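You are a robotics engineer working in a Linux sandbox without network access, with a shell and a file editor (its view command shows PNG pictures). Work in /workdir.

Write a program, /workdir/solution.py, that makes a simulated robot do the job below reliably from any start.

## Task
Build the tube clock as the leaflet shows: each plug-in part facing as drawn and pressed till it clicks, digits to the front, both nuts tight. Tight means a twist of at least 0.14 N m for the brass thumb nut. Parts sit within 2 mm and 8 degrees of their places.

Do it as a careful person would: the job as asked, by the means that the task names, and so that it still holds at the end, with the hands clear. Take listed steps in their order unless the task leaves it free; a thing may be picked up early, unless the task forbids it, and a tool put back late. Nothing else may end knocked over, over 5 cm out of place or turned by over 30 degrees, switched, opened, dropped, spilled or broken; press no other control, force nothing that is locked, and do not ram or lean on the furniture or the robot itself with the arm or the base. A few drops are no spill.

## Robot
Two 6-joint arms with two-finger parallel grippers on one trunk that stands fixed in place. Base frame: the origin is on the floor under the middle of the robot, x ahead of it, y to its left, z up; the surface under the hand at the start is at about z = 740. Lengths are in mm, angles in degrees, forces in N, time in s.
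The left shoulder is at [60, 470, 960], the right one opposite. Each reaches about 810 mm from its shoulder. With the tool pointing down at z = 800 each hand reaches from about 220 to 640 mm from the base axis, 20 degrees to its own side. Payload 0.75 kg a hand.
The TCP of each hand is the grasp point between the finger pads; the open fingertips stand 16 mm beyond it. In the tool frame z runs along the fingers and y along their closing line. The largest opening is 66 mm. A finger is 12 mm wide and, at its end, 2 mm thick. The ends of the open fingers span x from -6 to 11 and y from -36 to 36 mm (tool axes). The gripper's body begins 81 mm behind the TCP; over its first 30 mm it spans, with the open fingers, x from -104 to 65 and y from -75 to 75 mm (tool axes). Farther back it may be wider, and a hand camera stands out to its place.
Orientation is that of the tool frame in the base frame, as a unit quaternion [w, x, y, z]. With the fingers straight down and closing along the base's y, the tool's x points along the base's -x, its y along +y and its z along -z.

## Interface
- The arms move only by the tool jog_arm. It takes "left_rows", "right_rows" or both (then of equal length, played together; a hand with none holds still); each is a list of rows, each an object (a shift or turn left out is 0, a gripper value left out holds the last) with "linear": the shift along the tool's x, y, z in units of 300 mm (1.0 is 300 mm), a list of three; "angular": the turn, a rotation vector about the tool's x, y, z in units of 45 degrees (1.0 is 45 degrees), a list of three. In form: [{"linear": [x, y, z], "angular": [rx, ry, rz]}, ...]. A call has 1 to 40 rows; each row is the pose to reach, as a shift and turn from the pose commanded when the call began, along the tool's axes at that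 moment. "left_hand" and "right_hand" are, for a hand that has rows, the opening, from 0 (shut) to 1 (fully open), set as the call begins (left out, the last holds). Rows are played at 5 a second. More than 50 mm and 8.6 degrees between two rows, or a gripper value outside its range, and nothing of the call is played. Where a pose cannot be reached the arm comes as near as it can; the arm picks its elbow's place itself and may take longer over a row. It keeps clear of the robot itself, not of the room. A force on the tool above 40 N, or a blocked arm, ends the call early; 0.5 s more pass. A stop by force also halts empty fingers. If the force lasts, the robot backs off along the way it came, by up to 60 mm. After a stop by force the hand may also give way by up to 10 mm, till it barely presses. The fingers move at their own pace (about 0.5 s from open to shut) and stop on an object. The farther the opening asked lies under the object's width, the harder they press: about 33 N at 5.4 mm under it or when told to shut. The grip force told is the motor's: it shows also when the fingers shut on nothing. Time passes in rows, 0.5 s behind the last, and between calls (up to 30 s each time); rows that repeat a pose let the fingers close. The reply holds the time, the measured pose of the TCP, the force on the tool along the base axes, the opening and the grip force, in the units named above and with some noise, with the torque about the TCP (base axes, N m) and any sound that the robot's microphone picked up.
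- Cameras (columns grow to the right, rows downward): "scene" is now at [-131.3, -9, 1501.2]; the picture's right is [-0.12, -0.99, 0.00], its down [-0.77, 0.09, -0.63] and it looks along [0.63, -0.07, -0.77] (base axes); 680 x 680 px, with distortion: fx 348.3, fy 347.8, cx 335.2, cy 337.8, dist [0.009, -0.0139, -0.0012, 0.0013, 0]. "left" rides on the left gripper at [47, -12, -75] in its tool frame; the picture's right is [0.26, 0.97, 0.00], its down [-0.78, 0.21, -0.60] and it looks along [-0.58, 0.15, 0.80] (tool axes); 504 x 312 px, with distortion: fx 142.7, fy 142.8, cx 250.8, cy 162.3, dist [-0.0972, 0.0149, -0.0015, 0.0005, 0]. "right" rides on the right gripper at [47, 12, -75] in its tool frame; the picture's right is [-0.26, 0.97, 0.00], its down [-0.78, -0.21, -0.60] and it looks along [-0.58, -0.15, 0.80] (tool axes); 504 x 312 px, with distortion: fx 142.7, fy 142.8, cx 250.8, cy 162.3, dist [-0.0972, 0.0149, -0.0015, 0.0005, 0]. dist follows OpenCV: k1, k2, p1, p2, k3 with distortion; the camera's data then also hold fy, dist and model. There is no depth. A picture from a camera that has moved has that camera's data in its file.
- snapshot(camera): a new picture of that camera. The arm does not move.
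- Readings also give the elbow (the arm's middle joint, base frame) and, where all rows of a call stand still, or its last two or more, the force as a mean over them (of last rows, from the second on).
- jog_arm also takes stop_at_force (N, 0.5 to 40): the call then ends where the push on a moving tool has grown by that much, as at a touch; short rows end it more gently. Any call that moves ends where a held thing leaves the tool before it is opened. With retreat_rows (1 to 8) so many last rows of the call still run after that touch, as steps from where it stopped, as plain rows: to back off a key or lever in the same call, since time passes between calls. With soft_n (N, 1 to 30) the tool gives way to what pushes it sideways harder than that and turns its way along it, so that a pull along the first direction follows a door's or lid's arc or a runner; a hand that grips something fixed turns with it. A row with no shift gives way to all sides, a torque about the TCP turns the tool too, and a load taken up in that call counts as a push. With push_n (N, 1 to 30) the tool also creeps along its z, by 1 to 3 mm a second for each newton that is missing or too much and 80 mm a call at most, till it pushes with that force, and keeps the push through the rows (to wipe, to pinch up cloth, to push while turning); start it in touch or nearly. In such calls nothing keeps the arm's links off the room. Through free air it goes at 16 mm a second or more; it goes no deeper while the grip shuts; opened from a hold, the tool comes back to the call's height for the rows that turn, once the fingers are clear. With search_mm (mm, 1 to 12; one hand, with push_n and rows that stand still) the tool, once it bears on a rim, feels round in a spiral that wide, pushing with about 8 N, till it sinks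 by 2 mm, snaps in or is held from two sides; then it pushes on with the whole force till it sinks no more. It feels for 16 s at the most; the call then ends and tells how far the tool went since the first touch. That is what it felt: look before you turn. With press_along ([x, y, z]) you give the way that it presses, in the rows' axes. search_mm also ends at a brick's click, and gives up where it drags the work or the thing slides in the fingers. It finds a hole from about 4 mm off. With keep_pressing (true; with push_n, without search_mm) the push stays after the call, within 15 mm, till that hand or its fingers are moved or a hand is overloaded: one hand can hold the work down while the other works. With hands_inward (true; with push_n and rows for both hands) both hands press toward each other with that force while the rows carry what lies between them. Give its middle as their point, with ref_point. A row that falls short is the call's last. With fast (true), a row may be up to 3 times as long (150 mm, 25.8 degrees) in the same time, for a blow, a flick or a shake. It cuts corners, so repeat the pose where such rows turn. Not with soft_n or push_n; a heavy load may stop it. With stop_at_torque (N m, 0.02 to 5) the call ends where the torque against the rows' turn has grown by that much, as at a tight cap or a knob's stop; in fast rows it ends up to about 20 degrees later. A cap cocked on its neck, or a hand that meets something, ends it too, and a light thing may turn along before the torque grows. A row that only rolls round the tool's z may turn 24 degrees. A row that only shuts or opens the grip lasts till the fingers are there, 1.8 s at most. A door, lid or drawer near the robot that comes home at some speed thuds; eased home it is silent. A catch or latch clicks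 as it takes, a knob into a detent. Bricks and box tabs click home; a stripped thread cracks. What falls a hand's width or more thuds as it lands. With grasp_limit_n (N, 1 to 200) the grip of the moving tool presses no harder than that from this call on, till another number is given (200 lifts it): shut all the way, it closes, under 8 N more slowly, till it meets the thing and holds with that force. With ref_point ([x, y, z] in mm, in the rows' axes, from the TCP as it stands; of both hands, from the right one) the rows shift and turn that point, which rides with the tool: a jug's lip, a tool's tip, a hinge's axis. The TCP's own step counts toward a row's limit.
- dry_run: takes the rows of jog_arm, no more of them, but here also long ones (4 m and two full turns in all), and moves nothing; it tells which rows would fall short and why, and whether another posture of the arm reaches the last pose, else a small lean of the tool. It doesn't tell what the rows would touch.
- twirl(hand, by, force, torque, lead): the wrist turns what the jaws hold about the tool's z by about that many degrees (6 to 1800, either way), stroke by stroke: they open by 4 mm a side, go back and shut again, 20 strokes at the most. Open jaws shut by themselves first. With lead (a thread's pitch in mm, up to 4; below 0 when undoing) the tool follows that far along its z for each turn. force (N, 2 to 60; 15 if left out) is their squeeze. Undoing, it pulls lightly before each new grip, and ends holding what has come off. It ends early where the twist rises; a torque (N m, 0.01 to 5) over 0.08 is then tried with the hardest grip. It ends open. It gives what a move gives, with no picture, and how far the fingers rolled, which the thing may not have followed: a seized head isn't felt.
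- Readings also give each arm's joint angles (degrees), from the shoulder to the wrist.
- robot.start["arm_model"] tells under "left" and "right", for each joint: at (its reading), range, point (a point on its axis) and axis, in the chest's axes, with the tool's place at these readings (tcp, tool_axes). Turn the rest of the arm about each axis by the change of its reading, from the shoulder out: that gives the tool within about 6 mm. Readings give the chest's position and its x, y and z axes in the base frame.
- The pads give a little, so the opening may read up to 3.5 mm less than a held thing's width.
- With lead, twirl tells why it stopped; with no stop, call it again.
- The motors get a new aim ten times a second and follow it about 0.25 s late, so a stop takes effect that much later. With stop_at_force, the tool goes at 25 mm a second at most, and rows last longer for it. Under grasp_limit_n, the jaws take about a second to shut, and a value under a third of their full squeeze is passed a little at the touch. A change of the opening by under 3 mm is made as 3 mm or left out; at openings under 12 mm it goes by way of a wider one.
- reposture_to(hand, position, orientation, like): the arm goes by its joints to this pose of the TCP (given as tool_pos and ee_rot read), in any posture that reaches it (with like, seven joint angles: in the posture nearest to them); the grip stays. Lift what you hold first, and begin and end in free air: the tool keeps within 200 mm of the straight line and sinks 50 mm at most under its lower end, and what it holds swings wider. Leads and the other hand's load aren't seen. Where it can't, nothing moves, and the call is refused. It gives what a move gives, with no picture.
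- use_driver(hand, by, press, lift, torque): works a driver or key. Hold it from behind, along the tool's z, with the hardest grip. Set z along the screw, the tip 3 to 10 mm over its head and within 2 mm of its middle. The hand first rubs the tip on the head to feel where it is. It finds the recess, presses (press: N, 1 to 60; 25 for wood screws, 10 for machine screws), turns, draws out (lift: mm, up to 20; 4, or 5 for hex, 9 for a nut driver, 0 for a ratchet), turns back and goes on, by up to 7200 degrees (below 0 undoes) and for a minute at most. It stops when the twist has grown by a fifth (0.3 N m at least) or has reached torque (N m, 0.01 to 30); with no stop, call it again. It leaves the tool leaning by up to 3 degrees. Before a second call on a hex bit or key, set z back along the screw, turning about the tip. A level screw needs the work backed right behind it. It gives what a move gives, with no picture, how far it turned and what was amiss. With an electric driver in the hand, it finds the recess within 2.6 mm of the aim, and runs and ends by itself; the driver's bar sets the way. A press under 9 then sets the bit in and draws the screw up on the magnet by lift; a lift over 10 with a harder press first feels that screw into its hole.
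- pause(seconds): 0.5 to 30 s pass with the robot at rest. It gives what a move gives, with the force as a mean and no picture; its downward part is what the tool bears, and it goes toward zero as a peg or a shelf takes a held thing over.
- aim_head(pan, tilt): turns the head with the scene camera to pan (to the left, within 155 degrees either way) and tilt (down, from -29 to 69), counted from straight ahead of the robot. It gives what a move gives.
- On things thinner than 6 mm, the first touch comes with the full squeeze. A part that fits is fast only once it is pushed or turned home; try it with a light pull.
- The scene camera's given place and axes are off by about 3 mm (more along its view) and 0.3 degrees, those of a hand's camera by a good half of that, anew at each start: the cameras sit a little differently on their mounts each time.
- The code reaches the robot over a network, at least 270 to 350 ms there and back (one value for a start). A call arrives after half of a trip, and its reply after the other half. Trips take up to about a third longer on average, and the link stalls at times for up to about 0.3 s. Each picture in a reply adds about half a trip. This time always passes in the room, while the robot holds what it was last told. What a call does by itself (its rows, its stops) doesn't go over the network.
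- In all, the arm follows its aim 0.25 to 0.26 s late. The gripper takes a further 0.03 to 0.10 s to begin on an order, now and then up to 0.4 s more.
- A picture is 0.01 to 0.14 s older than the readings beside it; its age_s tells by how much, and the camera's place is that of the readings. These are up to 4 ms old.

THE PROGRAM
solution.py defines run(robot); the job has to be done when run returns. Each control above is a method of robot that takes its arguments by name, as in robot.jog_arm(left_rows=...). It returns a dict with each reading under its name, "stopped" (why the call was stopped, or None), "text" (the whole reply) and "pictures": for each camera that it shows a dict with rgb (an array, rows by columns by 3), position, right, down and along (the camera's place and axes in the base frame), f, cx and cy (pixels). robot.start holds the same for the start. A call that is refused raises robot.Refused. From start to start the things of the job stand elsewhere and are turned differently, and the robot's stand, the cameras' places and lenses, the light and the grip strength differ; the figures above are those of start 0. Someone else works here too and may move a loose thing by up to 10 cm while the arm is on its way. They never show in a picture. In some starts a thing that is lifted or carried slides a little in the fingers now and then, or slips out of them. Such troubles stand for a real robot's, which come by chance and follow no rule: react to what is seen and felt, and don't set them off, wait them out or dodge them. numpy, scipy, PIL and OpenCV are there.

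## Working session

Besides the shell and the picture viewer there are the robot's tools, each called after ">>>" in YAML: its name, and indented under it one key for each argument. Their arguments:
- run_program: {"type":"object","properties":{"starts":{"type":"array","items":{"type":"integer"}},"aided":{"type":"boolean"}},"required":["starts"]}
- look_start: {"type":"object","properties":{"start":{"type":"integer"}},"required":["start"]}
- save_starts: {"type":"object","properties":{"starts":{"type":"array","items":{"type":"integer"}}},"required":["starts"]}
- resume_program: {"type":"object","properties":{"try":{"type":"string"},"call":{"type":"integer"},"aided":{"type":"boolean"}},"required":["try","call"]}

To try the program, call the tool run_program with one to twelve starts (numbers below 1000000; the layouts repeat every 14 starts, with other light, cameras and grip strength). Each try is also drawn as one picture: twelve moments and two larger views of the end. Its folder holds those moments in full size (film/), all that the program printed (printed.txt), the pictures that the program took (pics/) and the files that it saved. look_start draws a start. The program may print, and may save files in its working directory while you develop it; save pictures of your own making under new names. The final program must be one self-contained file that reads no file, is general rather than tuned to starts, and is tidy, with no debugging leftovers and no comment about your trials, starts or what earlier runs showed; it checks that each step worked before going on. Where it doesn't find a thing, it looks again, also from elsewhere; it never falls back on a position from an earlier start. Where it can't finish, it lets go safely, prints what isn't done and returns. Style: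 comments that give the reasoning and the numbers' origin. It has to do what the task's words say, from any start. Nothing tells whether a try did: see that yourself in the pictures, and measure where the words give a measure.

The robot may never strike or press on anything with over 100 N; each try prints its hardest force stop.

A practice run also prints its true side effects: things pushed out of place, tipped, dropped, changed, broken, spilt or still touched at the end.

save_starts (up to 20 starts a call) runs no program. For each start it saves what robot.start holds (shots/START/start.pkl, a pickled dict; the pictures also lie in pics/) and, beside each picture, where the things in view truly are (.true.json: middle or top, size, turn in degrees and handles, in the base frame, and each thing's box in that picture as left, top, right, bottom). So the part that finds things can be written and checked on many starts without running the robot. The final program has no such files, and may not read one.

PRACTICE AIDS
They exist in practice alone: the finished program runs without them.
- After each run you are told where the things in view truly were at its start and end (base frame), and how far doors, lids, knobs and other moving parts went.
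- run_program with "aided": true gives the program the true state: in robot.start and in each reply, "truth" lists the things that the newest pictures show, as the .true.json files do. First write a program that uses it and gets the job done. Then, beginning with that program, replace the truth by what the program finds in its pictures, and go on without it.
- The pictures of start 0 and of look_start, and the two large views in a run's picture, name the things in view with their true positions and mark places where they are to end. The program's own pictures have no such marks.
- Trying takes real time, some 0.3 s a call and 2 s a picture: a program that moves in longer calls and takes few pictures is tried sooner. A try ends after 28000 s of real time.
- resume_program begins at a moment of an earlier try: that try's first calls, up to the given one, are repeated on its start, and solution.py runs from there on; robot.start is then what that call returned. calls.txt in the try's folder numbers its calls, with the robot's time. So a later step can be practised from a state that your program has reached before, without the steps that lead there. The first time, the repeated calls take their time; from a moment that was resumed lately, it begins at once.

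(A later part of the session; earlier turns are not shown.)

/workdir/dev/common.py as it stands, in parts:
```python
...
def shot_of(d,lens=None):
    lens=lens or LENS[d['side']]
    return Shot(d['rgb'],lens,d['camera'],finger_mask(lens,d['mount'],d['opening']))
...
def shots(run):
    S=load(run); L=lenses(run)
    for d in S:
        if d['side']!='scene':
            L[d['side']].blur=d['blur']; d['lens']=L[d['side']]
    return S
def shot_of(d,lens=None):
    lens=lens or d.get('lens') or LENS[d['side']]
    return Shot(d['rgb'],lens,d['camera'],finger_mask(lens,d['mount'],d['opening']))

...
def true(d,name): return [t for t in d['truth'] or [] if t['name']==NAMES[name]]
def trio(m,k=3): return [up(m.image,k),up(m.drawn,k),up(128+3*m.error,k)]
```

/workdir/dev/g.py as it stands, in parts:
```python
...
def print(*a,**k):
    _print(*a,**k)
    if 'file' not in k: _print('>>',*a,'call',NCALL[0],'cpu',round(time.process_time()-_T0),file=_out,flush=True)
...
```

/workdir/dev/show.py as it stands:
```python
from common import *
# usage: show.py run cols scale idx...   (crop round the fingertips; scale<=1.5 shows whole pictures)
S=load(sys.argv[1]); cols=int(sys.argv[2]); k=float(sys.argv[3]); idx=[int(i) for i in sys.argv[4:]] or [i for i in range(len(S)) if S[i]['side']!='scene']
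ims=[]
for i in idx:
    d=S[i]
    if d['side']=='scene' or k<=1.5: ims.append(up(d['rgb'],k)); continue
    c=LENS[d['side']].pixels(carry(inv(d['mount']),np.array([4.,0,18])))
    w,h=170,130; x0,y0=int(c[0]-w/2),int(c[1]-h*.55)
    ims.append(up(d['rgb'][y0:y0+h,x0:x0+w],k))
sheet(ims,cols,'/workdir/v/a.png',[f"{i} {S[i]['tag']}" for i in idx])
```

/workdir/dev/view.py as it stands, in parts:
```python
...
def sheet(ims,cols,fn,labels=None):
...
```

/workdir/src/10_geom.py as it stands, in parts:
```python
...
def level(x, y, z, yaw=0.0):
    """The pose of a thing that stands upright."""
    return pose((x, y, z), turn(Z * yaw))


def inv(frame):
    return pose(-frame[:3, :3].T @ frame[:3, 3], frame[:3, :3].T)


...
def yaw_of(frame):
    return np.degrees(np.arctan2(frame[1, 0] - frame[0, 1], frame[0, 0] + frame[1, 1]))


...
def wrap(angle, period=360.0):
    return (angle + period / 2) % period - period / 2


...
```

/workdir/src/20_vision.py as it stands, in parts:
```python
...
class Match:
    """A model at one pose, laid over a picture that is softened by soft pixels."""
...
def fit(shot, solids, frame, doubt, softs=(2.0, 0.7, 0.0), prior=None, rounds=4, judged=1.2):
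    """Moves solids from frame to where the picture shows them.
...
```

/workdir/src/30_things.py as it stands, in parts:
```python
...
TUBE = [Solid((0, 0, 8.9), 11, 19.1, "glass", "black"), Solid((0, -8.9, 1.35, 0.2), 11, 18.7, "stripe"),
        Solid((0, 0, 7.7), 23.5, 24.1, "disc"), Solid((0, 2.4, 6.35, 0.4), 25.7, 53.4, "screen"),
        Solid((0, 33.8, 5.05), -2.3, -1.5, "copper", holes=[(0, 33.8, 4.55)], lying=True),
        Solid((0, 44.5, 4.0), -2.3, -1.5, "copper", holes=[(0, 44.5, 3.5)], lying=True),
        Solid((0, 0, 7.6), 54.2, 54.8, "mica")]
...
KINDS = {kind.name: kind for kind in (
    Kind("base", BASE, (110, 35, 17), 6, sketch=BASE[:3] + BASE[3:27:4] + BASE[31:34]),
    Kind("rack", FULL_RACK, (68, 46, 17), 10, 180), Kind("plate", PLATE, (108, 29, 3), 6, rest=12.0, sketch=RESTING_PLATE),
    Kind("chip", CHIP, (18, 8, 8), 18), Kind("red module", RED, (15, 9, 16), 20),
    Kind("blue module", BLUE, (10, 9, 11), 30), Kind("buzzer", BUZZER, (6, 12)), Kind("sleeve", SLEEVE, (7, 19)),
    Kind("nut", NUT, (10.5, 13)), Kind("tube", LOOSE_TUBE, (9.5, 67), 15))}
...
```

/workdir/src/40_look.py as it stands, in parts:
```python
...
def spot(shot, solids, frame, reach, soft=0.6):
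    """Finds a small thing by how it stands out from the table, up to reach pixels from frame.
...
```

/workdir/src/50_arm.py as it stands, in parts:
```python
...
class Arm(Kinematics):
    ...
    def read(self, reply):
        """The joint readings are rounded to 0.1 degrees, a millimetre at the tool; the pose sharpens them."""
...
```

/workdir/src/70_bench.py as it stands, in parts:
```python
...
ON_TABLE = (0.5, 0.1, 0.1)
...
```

View /workdir/v/a.png

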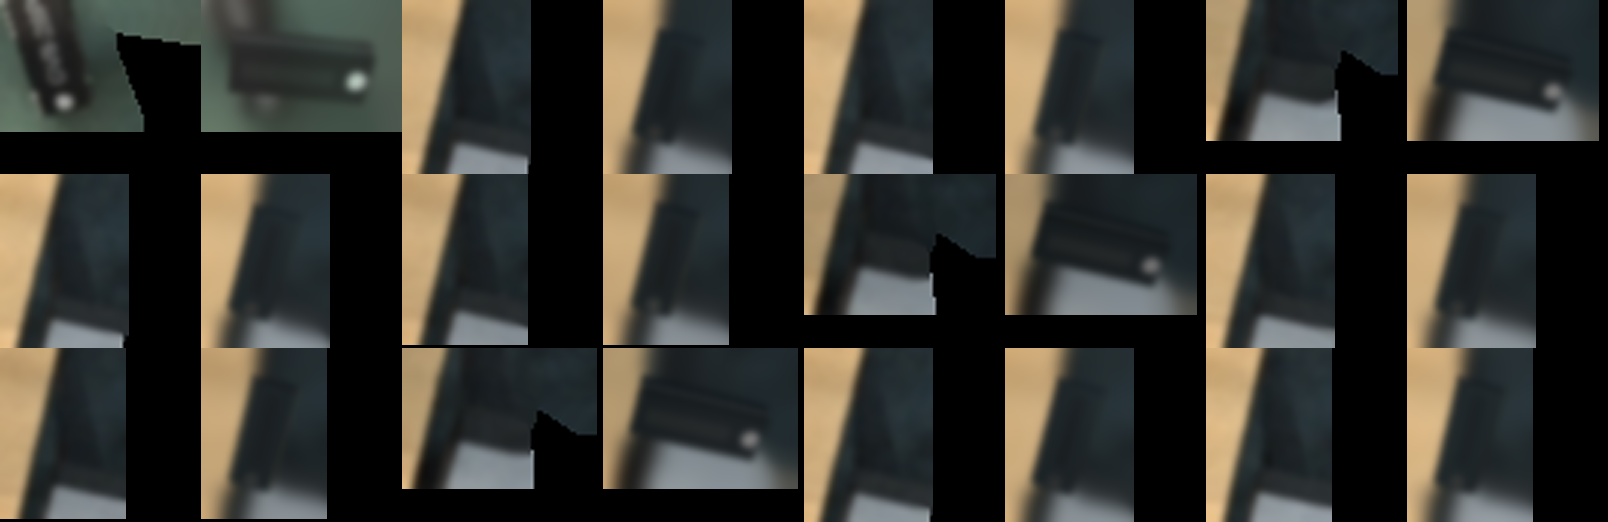

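```bash
cd /workdir/dev; export OMP_NUM_THREADS=1; cat > l2.py <<'E'
from common import *
ims=[]
for run,idx in (('033_start5',(43,46,51,54,57,58)),('033_start7',(40,41)),('033_start3',(47,48))):
    S=shots(run); k=KINDS['blue module']
    import re; txt=open(f'/workdir/runs/{run}/out.txt').read()
    if run!='033_start5': idx=[int(a) for a in re.findall(r'loose #(\d+) blue',txt)][:2]
    else: idx=list(idx[:2])+[int(a) for a in re.findall(r'loose #(\d+) blue',txt)][:2]
    for i in idx:
        d=S[i]; d['lens'].blur=d['blur']; sh=shot_of(d); t=true(d,'blue module')[0]; F=level(*t['centre'][:2],740,t['yaw'])
        out=[]
        for y in (270,180,90,0):
            sc,st=spot(sh,k.solids,F@level(0,0,0,y),12); m=fit(sh,k.solids,st,(4,4,*ON_TABLE,8),(2,1,0)); out.append('%.2f/%.2f'%(sc,m.score))
        print(run,i,out,d['blur']); m=Match(sh,k.solids,m.frame); ims+=trio(m,5)
sheet(ims,6,'/workdir/v/a.png')
E
timeout 500 python l2.py
```

```text
033_start5 43 ['0.47/0.52', '0.56/0.53', '0.64/0.56', '0.66/0.74'] 1.0
033_start5 46 ['0.57/0.72', '0.60/0.74', '0.69/0.65', '0.71/0.89'] 1.0
033_start5 49 ['0.57/0.69', '0.64/0.73', '0.70/0.66', '0.70/0.84'] 1.0
033_start5 50 ['0.51/0.80', '0.44/0.86', '0.54/0.83', '0.82/0.96'] 1.0
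033_start7 39 ['0.60/0.88', '0.59/0.90', '0.59/0.90', '0.72/0.96'] 0.55
033_start7 40 ['0.62/0.90', '0.62/0.91', '0.62/0.92', '0.72/0.97'] 0.55
033_start3 46 ['0.63/0.64', '0.55/0.70', '0.58/0.52', '0.78/0.93'] 0.8
033_start3 47 ['0.60/0.55', '0.58/0.67', '0.67/0.53', '0.74/0.86'] 0.8
```

View /workdir/v/a.png

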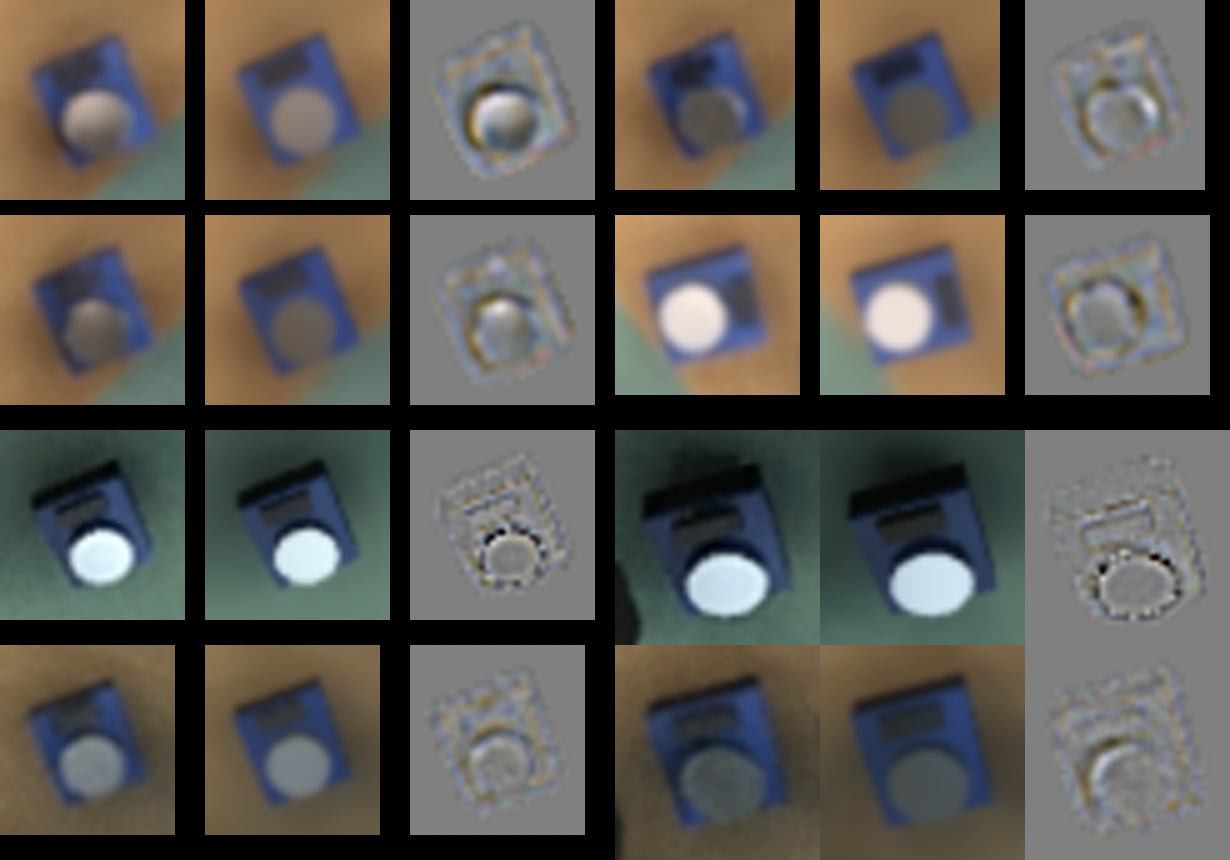

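```bash
cd /workdir/dev; export OMP_NUM_THREADS=1; grep -B7 -A3 'base is not where' ../runs/033_start1/out.txt ../runs/033_start6/out.txt | cut -d- -f2- | cut -c1-140; grep -h '^   base' ../runs/033_start[1368]/out.txt | awk '{print $3}' | sort -n | head -40 | tr '\n' ' '; python show.py 033_start1 2 1.5 183 192; cp ../v/a.png ../v/b.png;  python show.py 033_start6 2 1.5 72 73; python -c "
import cv2,numpy as np
cv2.imwrite('../v/a.png',np.vstack([cv2.imread('../v/b.png'),cv2.imread('../v/a.png')]))"
```

```text
   loose #179 tube 0.93 1.0 moved [0.0 0.1 -0.0] err [-2.7 -0.4 0.2] -0.0
   loose #180 tube 0.91 1.0 moved [0.2 0.2 -0.0] err [-2.6 -0.2 0.2] -0.0
   gripped #181 0.85 moved [-1.1 0.5 0.2 0.2 0.0 0.7] tip 43.03 err [-2.7 -0.5 0.0] -0.8 tilt 1
  took tube open 17.7 grip 28.6 hold [17.7 0.5 59.5] call 964
   held #182 0.67 moved [0.0 0.0 0.0 0.0 0.0 0.0] err [-2.9 -0.7 -0.7] -0.9 tilt 1
   base #182 0.53 0.92 moved [0.2 -0.3 -0.3 -0.1] err [-3.2 -0.6 -0.7] -0.5
   held #183 0.74 moved [0.0 0.0 0.0 0.0 0.0 0.0] err [-3.0 -1.1 -1.0] -1.5 tilt 1
../runs/033_start1/out.txt:>> Trying again: the base is not where it was. call 969 cpu 231
== recover call 969 last shot #183 last score 0.46
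 line 1774, in plug_in  line 1749, in enter  line 1725, in line_up  line 1714, in see_both  line 1433, in see_base
survey #184 base err [-3.5 -0.8 0.0] -0.4  rack 
-
   loose #188 tube 0.93 1.0 moved [0.0 0.2 -0.0] err [-4.1 0.6 0.3] 0.1
   loose #189 tube 0.89 1.0 moved [0.2 -0.3 -0.0] err [-3.9 0.3 0.3] 0.1
   gripped #190 0.78 moved [-1.2 -0.8 0.3 0.3 0.0 1.2] tip 45.59 err [-3.7 -0.3 -0.2] -1.1
  took tube open 17.7 grip 29.3 hold [18.9 -0.8 61.8] call 1007
   held #191 0.71 moved [0.0 0.0 0.0 0.0 0.0 0.0] err [-3.6 -0.8 -0.3] -1.2 tilt 1
   base #191 0.51 0.92 moved [0.5 0.5 -0.5 -0.0] err [-3.0 -0.3 -0.5] -0.5
   held #192 0.71 moved [0.0 0.0 0.0 0.0 0.0 0.0] err [-3.5 -0.8 -0.8] -1.2 tilt 1
../runs/033_start1/out.txt:>> Trying again: the base is not where it was. call 1012 cpu 243
== recover call 1012 last shot #192 last score 0.48
 line 1774, in plug_in  line 1749, in enter  line 1725, in line_up  line 1714, in see_both  line 1433, in see_base
survey #193 base err [-3.5 -0.7 0.0] -0.4  rack 
-
   held #71 0.98 moved [0.0 0.0 0.0 0.0 0.0 0.0] err [-1.6 -0.4 -0.7] tilt 2
   base #71 0.88 1.0 moved [-0.0 -0.0 -0.1 -0.0] err [-2.8 0.1 -0.3] -0.7
  lined [-0.8 -0.2 4.1 0.1 0.1 0.0]
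  enter True foot -2.23 [-0.8 -0.3 -0.1 0.1 -0.1] err [-2.6 -1.1 -0.9] tilt 3
   held #72 0.85 moved [2.4 -0.3 -0.8 -0.1 0.6 -0.0] err [-1.3 -0.6 -2.0] tilt 19
   base #72 0.58 0.98 moved [-1.8 5.0 6.9 -1.9] err [-1.9 -0.6 -5.9] -0.6 tilt 7
   held #73 0.85 moved [-0.7 0.2 0.5 0.1 0.5 -0.1] err [-0.6 0.5 -1.6] tilt 13
../runs/033_start6/out.txt:>> Trying again: the base is not where it was. call 331 cpu 118
== recover call 331 last shot #73 last score 0.33
 line 1813, in slip_on  line 1749, in enter  line 1725, in line_up  line 1714, in see_both  line 1433, in see_base
survey #74 base err [-1.9 -0.2 0.0] -0.5 plat err [-2.0 -1.2 0.0] 0.2|slee err [-3.1 -2.1 0.0]|nut err [-0.2 -3.0 0.0]|nut err [-2.6 -1.6 0.
0.51 0.53 0.58 0.62 0.64 0.66 0.68 0.68 0.69 0.7 0.7 0.7 0.7 0.7 0.71 0.71 0.71 0.71 0.72 0.72 0.72 0.72 0.72 0.72 0.72 0.73 0.73 0.73 0.73 0.74 0.74 0.74 0.74 0.74 0.74 0.74 0.74 0.75 0.75 0.76 
```

View /workdir/v/a.png

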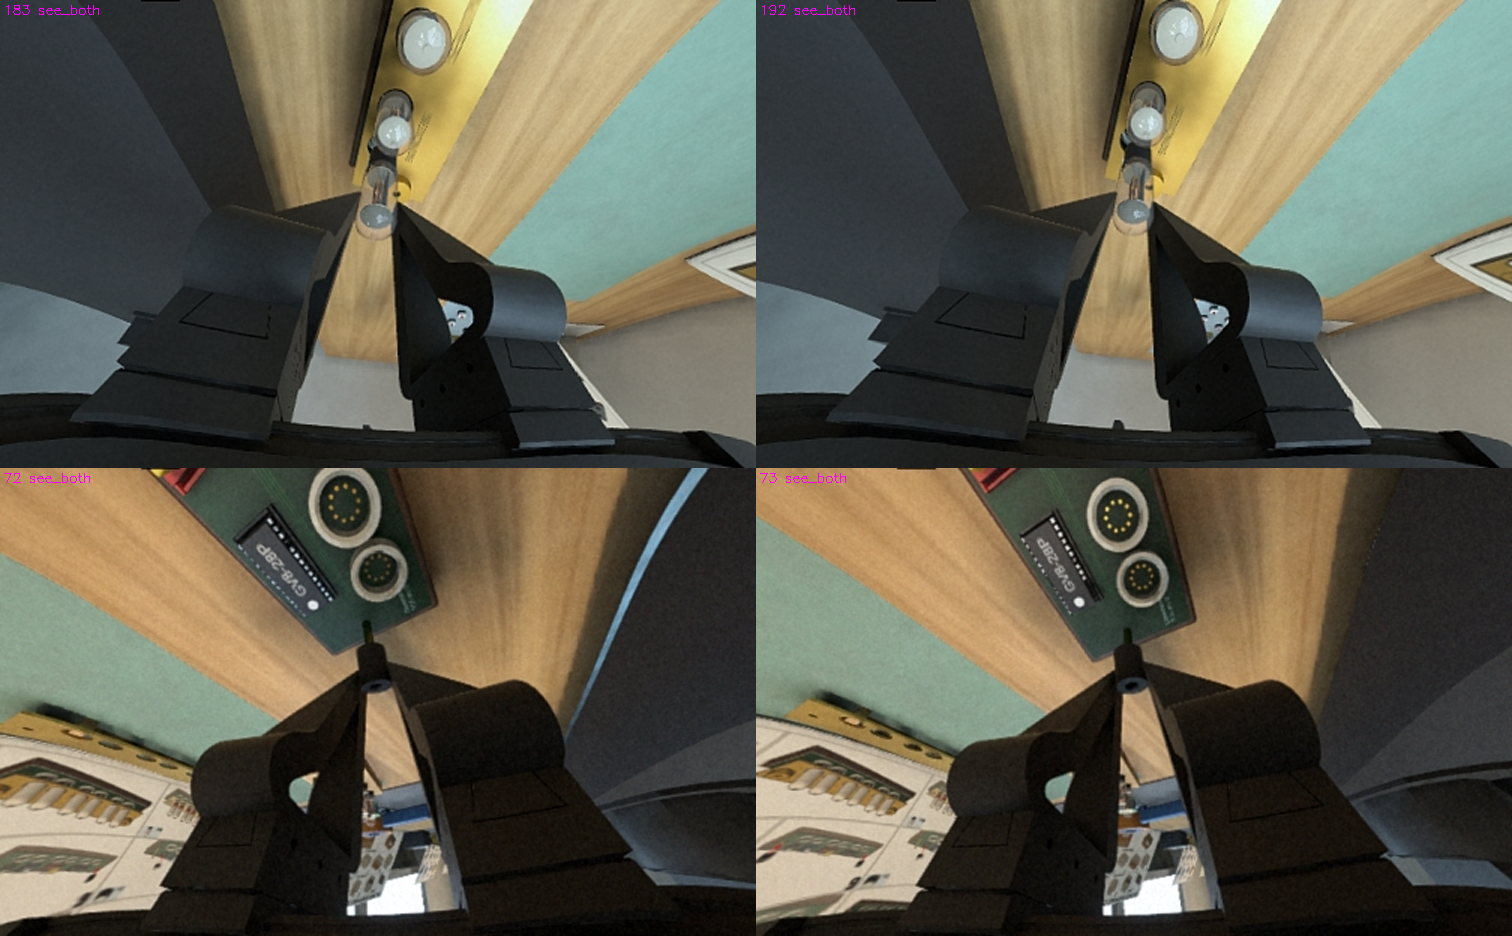

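```bash
cd /workdir; sed -n '/^== buzzer/,/^== sleeve/p' runs/033_start7/out.txt | grep -v '^   base\|^   held\|press' | cut -c1-170; grep -h 'plan' runs/033_*/out.txt | awk '{for(i=1;i<=NF;i++) if($i=="lean" && $(i+1)>=30) print}' | grep -v plate | cut -c1-130; sed -n '/^== tighten/,/^== tube/p' runs/033_start8/out.txt | grep -v '^   base\|^   held' | cut -c1-140 | head -50
```

```text
== buzzer call 405
  plan buzzer [657.0 108.3] 0.0 none
  plan buzzer [657.0 108.3] 0.0 none
>> Trying again: the buzzer is out of reach. call 405 cpu 140
== recover call 405 last shot #81 last score 0.9
 line 1953, in finish  line 1913, in build  line 1830, in mount  line 1655, in fetch  line 1596, in shift
survey #82 base err [-1.5 1.5 0.0] -0.3 plat err [-1.9 2.1 0.0] 0.2|slee err [-1.6 1.3 0.0]|slee err [-3.2 3.7 0.0]|nut err [-1.7 1.4 0.0]|nut err [-0.4 3.2 0.0]|buzz err
== buzzer call 414
  plan buzzer [722.1 -265.3] 0.0 none
  plan buzzer [722.1 -265.3] 0.0 right lean 40 roll -0 w 12 to [515.0 -200.0] leeway 4.78 17.2
   loose #83 buzzer 0.97 1.0 moved [0.3 -1.4 -0.0] err [-3.6 0.3 -0.0]
   loose #84 buzzer 0.96 1.0 moved [0.6 0.3 0.0] err [-3.0 0.6 -0.0]
   table right -0.73 F [3.8 3.5 1.7] miss [0.8 1.1 -2.5] err [-1.8 0.4 -0.7]
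   gripped #85 0.97 moved [-1.0 -0.1 0.8 0.0 0.0 -0.0] tip 1.5 err [-0.1 -0.1 -1.5]
  took buzzer open 10.7 grip 26.7 hold [10.9 -0.1 18.2] call 429
  plan buzzer [518.2 -197.8] 0.24 right lean -0 roll -0 w 12 to [319.0 -112.8] leeway 17.71 34.58
   loose #86 buzzer 0.98 1.0 moved [0.2 1.8 -0.0] err [-2.7 0.0 0.0]
   loose #87 buzzer 0.98 1.0 moved [-0.2 0.1 0.0] err [-2.8 0.1 0.0]
   table right -1.57 F [-3.0 -2.9 3.3] miss [-0.1 -1.0 -4.8] err [-2.4 0.5 -1.6]
   gripped #88 0.97 moved [-0.9 0.0 0.0 -0.0 0.0 0.0] tip 5.28 err [-1.7 0.9 -1.7]
  took buzzer open 10.3 grip 27.2 hold [4.3 0.0 22.3] call 454
  lined [-0.3 -0.2 3.4 -0.0 0.1 -0.0]
  enter True foot -2.15 [1.2 0.4 0.3 -0.2 0.2] err [-4.0 1.8 -1.9]
  lined [0.8 0.6 3.4 -0.1 -0.1 -0.1]
   call 482 stopped in row 3 (right hand): it sank and bears again, or is held from two sides; the com  [-1.8, 0.5, -2.2]
  enter True foot -4.19 [0.6 0.1 -0.8 -4.3 -0.2] err [-1.4 0.7 -0.8] tilt 2
   HEARD snap 486
  mounted #95 buzzer 0.96 [0.5 -0.1 -0.3 -0.0 -0.1 -0.0] true err [-1.3 0.8 -0.1]
>> buzzer: in place call 491 cpu 152
== sleeve call 491
  plan blue module [732.0 -291.6] 60.0 right lean 45 roll -0 w 20 to [515.0 -250.0] leeway 0.74 19.23
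  plan buzzer [722.1 -265.3] 0.0 right lean 40 roll -0 w 12 to [515.0 -200.0] leeway 4.78 17.2
  plan sleeve [675.8 -132.3] 0.0 right lean 40 roll 0 w 14 to [515.0 -200.0] leeway 1.74 25.02
  plan red module [662.5 -165.7] -80.0 right lean 30 roll 0 w 30 to [515.0 -250.0] leeway 3.83 13.51
  plan blue module [726.4 -242.1] -120.0 right lean 45 roll -0 w 18 to [515.0 -250.0] leeway 0.32 16.05
  plan blue module [717.8 -240.9] 133.14 right lean 40 roll -0 w 20 to [515.0 -250.0] leeway 1.68 22.71
  plan sleeve [580.3 21.4] 0.0 left lean 35 roll 0 w 14 to [440.0 100.0] leeway 3.63 20.55
  plan blue module [653.2 -415.3] 105.5 right lean 30 roll 0 w 20 to [515.0 -375.0] leeway 17.35 26.61
== tighten call 670
  nut open 19.5 [(780.0, -13.0), (780.0, -75.0)]
   T 0.07 spin -163.78 lag 1.64 F [0.7 0.7 0.2] other T -0.02 [1.5 0.4 0.3]
   T 0.08 spin -158.52 lag 1.38 F [-1.0 0.5 -0.4] other T 0.02 [0.2 0.4 -0.1]
   T 0.13 spin -154.04 lag 1.89 F [-0.1 0.8 0.5] other T 0.03 [-0.5 0.4 -0.3]
   T 0.13 spin -148.82 lag 1.68 F [-0.5 0.9 0.2] other T 0.03 [0.6 1.2 0.3]
   T 0.05 spin -143.33 lag 1.19 F [-1.3 2.4 0.7] other T 0.0 [0.0 1.0 -0.1]
   T 0.06 spin -138.53 lag 1.38 F [1.1 -0.5 3.0] other T 0.0 [-0.2 0.9 -0.4]
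   T 0.12 spin -134.31 lag 2.16 F [-0.7 2.8 0.4] other T 0.01 [0.4 0.3 0.2]
   T 0.12 spin -128.79 lag 1.64 F [1.4 0.4 -0.4] other T 0.02 [0.3 -0.3 0.1]
   T 0.11 spin -123.92 lag 1.77 F [-0.8 3.4 -0.2] other T -0.01 [-1.0 0.5 0.2]
   T 0.25 spin -119.41 lag 2.26 F [-0.7 1.2 0.2] other T 0.0 [0.8 0.3 0.4]
   T 0.13 spin -113.83 lag 1.68 F [-0.3 1.9 -0.4] other T 0.0 [0.0 0.6 0.3]
   T 0.14 spin -109.31 lag 2.16 F [1.8 0.9 -0.5] other T 0.01 [-0.5 0.1 0.0]
   T 0.13 spin -103.71 lag 1.57 F [0.5 1.6 0.1] other T 0.05 [0.0 1.1 0.8]
   T 0.06 spin -98.7 lag 1.56 F [0.7 -0.7 -0.1] other T 0.05 [0.1 -0.8 -0.5]
   T 0.16 spin -94.12 lag 1.98 F [-0.2 0.8 -0.1] other T 0.04 [-0.3 0.9 -0.3]
   T 0.21 spin -89.32 lag 2.18 F [2.1 -1.3 -0.1] other T 0.0 [-0.7 0.2 -0.1]
>> Trying again: the nut slips in the fingers. call 708 cpu 189
== recover call 708 last shot #126 last score 0.77
 line 2074, in run  line 2078, in main  line 1953, in finish  line 1923, in build  line 1904, in tighten
survey #127 base err [6.2 -0.8 0.0] 0.4  rack err [7.8 3.7 0.0] 0.3
== tighten call 717
  nut open 19.5 [(780.0, -40.0), (780.0, -74.0)]
   T 0.11 spin -163.6 lag 1.42 F [-1.3 1.1 0.4] other T 0.01 [-0.5 0.6 0.1]
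   T 0.05 spin -158.33 lag 1.16 F [0.9 -1.6 0.2] other T 0.02 [-0.3 1.0 0.2]
   T 0.15 spin -153.82 lag 1.65 F [1.4 -2.0 0.4] other T -0.01 [0.6 0.1 -0.4]
   T 0.17 spin -149.31 lag 2.13 F [-0.5 0.8 -0.7] other T -0.01 [-0.5 0.9 0.2]
   T 0.23 spin -144.52 lag 2.35 F [0.9 0.7 0.0] other T 0.0 [-0.6 0.3 0.3]
   T 0.17 spin -139.25 lag 2.07 F [0.6 0.0 -0.2] other T 0.02 [-0.4 2.0 0.0]
   T 0.1 spin -133.7 lag 1.52 F [0.9 0.2 0.8] other T -0.02 [0.3 0.1 -0.2]
   T 0.1 spin -128.49 lag 1.32 F [0.4 1.3 0.2] other T 0.03 [-0.7 1.1 -0.4]
   T 0.1 spin -123.82 lag 1.65 F [0.4 0.9 0.3] other T 0.01 [0.0 0.1 -0.2]
   T 0.14 spin -118.81 lag 1.64 F [-0.1 0.7 0.2] other T 0.04 [0.5 0.3 -0.3]
   T 0.2 spin -114.44 lag 2.26 F [1.8 -2.3 1.9] other T -0.07 [-0.9 0.1 0.9]
   T 0.18 spin -108.94 lag 1.76 F [0.1 0.2 -0.5] other T 0.04 [-0.6 0.2 -0.7]
   T 0.17 spin -104.14 lag 1.96 F [0.4 1.3 -0.3] other T 0.0 [-0.6 0.3 0.2]
   T 0.13 spin -98.92 lag 1.75 F [0.8 1.4 -0.4] other T -0.02 [-0.7 0.3 -0.1]
   T 0.04 spin -93.3 lag 1.13 F [-1.5 2.5 0.9] other T 0.06 [-0.7 0.3 0.4]
   T 0.15 spin -89.11 lag 1.94 F [-0.8 2.2 -0.8] other T -0.05 [-0.5 1.5 -0.1]
>> nut: tight at 0.20 N m call 753 cpu 193
== tighten call 753
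  nut open 19.1 [(779.0, -45.0), (780.0, -74.0)]
   T 0.12 spin 87.31 lag 1.03 F [0.0 -0.5 0.3] other T -0.01 [0.3 -1.0 -0.3]
   T 0.15 spin 91.42 lag 1.92 F [0.6 0.9 2.9] other T 0.07 [0.5 0.4 -0.1]
   T 0.19 spin 96.54 lag 1.81 F [-0.5 -1.1 -1.6] other T 0.02 [0.1 -0.4 0.5]
   T 0.24 spin 101.09 lag 2.25 F [-0.1 -0.1 0.5] other T 0.0 [0.9 1.2 0.2]
   T 0.22 spin 106.44 lag 1.91 F [-1.3 -2.2 0.1] other T 0.01 [0.1 0.4 0.4]
   T 0.21 spin 111.93 lag 1.41 F [-1.7 -2.7 -0.8] other T 0.05 [0.4 1.3 0.8]
   T 0.14 spin 116.52 lag 1.82 F [-2.0 -1.8 -0.1] other T 0.03 [1.1 1.3 0.0]
```

```bash
cd /workdir; grep -c twirl runs/*/calls.txt | grep -v ':0'; ls runs/033_start8 | head -30; for f in $(grep -l twirl runs/*/calls.txt); do d=$(dirname $f); echo "## $d"; cat $d/out.txt $d/printed.txt 2>/dev/null | grep -iE 'twirl|twist|rolled|tight|torque' | cut -c1-260 | tail -8; done
```

```text
runs/021_start3/calls.txt:4
runs/022_start3/calls.txt:5
runs/023_start3/calls.txt:4
runs/024_start3/calls.txt:4
runs/025_start3/calls.txt:4
calls.txt
film
film.png
lenses.pkl
log.pkl
moves.pkl
out.txt
pics
printed.txt
solution.py
state0.pkl
state133.pkl
state18.pkl
state189.pkl
state246.pkl
state295.pkl
state326.pkl
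state381.pkl
state424.pkl
state540.pkl
state67.pkl
state670.pkl
state708.pkl
state717.pkl
state753.pkl
state791.pkl
state831.pkl
state872.pkl
state913.pkl
state950.pkl
## runs/021_start3
    {'stopped': None, 't': 726.9, 'fingers rolled': 360.0, 'strokes': 4}
twirl [ 52.77  28.17 101.65  -1.09  50.64  -3.18] right tool [ 316.62 -134.71  805.71] F [1.1 1.8 0.5] T [-0.07  0.09 -0.01] open 31.4 call 356
    {'stopped': None, 't': 763.2, 'fingers rolled': 360.0, 'strokes': 4}
twirl [ 52.44  27.68 102.3   -0.88  50.3   -4.68] right tool [ 316.88 -137.36  806.77] F [-0.3  0.5  1. ] T [-0.09  0.04  0.01] open 51.4 call 358
    {'stopped': None, 't': 792.3, 'fingers rolled': 360.0, 'strokes': 4}
twirl [ 52.4   27.74 102.48  -1.01  50.15  -5.22] right tool [ 316.83 -138.5   805.56] F [ 1.1  0.6 -0.7] T [-0.02  0.05  0.02] open 31.3 call 360
    {'stopped': None, 't': 820.1, 'fingers rolled': 360.0, 'strokes': 4}
twirl [ 52.53  27.68 102.86  -0.75  49.9   -5.68] right tool [ 314.58 -138.75  804.49] F [-1.  -1.3 -0.3] T [ 0.08 -0.02 -0.01] open 31.3 call 362
## runs/022_start3
   call 364 twirl the grip shut on nothing []
    {'stopped': 'the grip shut on nothing', 't': 867.1, 'fingers rolled': 802.0, 'strokes': 6}
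twirl [ 52.69  28.42 102.32  -0.39  49.38  22.48] right tool [ 315.94 -135.08  801.29] F [0.5 1.1 1.2] T [-0.08  0.09 -0.01] open 0.0 call 364
right_torque: [-0.08, 0.09, -0.01]
fingers rolled: 802.0
## runs/023_start3
   call 393 jog_arm stopped in row 30 (right hand): the torque grew by the amount asked; the commanded pose is now the measured one []
## runs/024_start3
## runs/025_start3
```

```bash
cd /workdir/dev; export OMP_NUM_THREADS=1; sed -n '/recover call 1012/,$p' ../runs/033_start1/out.txt | cut -c1-140 | head -14; grep -c 'plan tube.*none' ../runs/033_start[1368]/out.txt; cat > t2.py <<'E'
from common import *
import re
ims=[]
for run in ('033_start1','033_start3','033_start6','033_start8'):
    S=shots(run); idx=[i for i,d in enumerate(S) if d['tag']=='face_tube']; txt=open(f'/workdir/runs/{run}/out.txt').read()
    out=[]
    for g in range(0,len(idx),3):
        pass
    for m in re.finditer(r'face #(\d+) ([\d.]+) err \[(\S+) (\S+) (\S+)\] (\S+)\n  plan tube \[(\S+) (\S+)\] (\S+)',txt):
        n=int(m[1]); x,y,yaw=float(m[7]),float(m[8]),float(m[9])-float(m[6]); row=[]
        for i in (n-2,n-1,n):
            d=S[i]
            if d['tag']!='face_tube': continue
            d['lens'].blur=d['blur']; sh=shot_of(d); F=level(x,y,745,yaw)
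            mm=fit(sh,TUBE,F,(1.5,1.5,*ON_TABLE,15),(1,0,0)); row.append('%.1f(%.2f,%.1f)'%(wrap(yaw_of(mm.frame)-yaw),mm.score,np.linalg.inv(mm.sure)[5,5]**.5))
            if abs(float(m[6]))>5: ims+=trio(Match(sh,TUBE,mm.frame),4)[:2]
        print(run,n,m[6],*row)
sheet(ims,6,'/workdir/v/a.png')
E
timeout 500 python t2.py
```

```text
== recover call 1012 last shot #192 last score 0.48
 line 1774, in plug_in  line 1749, in enter  line 1725, in line_up  line 1714, in see_both  line 1433, in see_base
survey #193 base err [-3.5 -0.7 0.0] -0.4  rack 
== tube call 1029
   rack #194 0.79 1.0 err [-3.3 0.1 -0.2] -0.4 z -0.23
   rack #195 0.85 1.0 err [-3.4 0.0 0.1] -0.4 z 0.09
   rack #196 0.81 1.0 err [-3.1 0.4 0.1] -0.3 z 0.13
  face #196 0.92 err [-2.7 0.4 0.2] -10.7
  plan tube [478.3 61.4] -113.71 left lean 10 roll 0 w 19.0 to [267.8 -114.9] leeway 14.3 8.05
   loose #197 tube 0.92 1.0 moved [-0.2 -0.3 0.0] err [-2.9 0.1 0.2] -10.7
   loose #198 tube 0.88 1.0 moved [0.2 0.1 0.0] err [-2.7 0.2 0.2] -10.7
   gripped #199 0.83 moved [-0.9 -0.7 0.1 0.0 -0.0 0.0] tip 44.77 err [-3.4 0.2 -0.5] -10.8 tilt 1
  took tube open 17.7 grip 28.9 hold [13.0 -0.7 61.9] call 1053
   held #200 0.73 moved [0.0 0.0 0.0 0.0 0.0 0.0] err [-3.2 -0.3 -1.0] -10.4 tilt 1
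../runs/033_start1/out.txt:0
../runs/033_start3/out.txt:0
../runs/033_start6/out.txt:0
../runs/033_start8/out.txt:0
033_start1 133 0.1 -0.7(0.88,1.4) 2.8(0.93,1.5) -1.4(0.90,1.4)
033_start1 142 0.9 0.0(0.88,1.4) 1.8(0.92,1.5) -0.9(0.91,1.4)
033_start1 151 -1.6 -2.8(0.92,1.4) -0.8(0.89,1.4) -1.2(0.92,1.4)
033_start1 160 -0.1 0.1(0.93,1.4) 1.0(0.95,1.5) -1.6(0.92,1.4)
033_start1 169 0.5 -0.5(0.93,1.4) 2.8(0.95,1.5) -0.2(0.93,1.4)
033_start1 178 -0.0 0.5(0.92,1.4) 0.3(0.92,1.4) -0.8(0.91,1.4)
033_start1 187 0.1 0.8(0.90,1.5) -0.4(0.90,1.4) -0.8(0.90,1.4)
033_start1 196 -10.7 -0.6(0.92,1.4) -0.3(0.90,1.4) -0.4(0.92,1.4)
033_start3 128 -0.7 -1.2(0.92,1.4) -0.1(0.85,1.5) -1.1(0.93,1.4)
033_start3 137 0.3 0.7(0.91,1.5) 1.0(0.94,1.5) -0.2(0.93,1.5)
033_start3 146 0.7 1.0(0.91,1.4) 2.5(0.92,1.4) -1.0(0.92,1.4)
033_start3 155 0.8 0.8(0.94,1.5) 1.9(0.95,1.5) -0.7(0.94,1.5)
033_start3 164 -0.4 -0.0(0.94,1.4) -0.3(0.92,1.4) -0.3(0.94,1.5)
033_start3 173 0.0 0.4(0.94,1.4) 1.3(0.93,1.4) -0.8(0.92,1.4)
033_start6 135 0.8 0.6(0.92,1.4) 2.7(0.90,1.4) -0.7(0.94,1.4)
033_start6 144 0.9 2.4(0.93,1.5) 1.7(0.93,1.5) -0.3(0.92,1.5)
033_start6 153 0.3 0.3(0.92,1.5) 2.1(0.92,1.4) -1.2(0.92,1.4)
033_start6 162 0.2 0.5(0.95,1.5) 2.4(0.94,1.5) -1.8(0.94,1.5)
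033_start6 171 0.2 0.1(0.93,1.4) 1.3(0.93,1.4) -0.8(0.95,1.4)
033_start6 180 0.6 1.8(0.93,1.5) 1.8(0.92,1.4) -2.1(0.92,1.4)
033_start8 134 -0.3 -0.9(0.91,1.5) 0.8(0.91,1.4) -1.3(0.94,1.5)
033_start8 143 1.1 2.9(0.93,1.5) 0.5(0.94,1.5) -2.3(0.92,1.6)
033_start8 152 0.2 -0.4(0.91,1.5) 1.1(0.93,1.5) -0.8(0.92,1.5)
033_start8 161 0.1 0.4(0.94,1.5) 0.8(0.94,1.5) -1.5(0.94,1.5)
033_start8 170 0.4 1.0(0.92,1.5) 0.7(0.93,1.5) -1.2(0.94,1.5)
033_start8 179 0.5 0.6(0.92,1.5) 1.2(0.92,1.4) -0.8(0.92,1.4)
```

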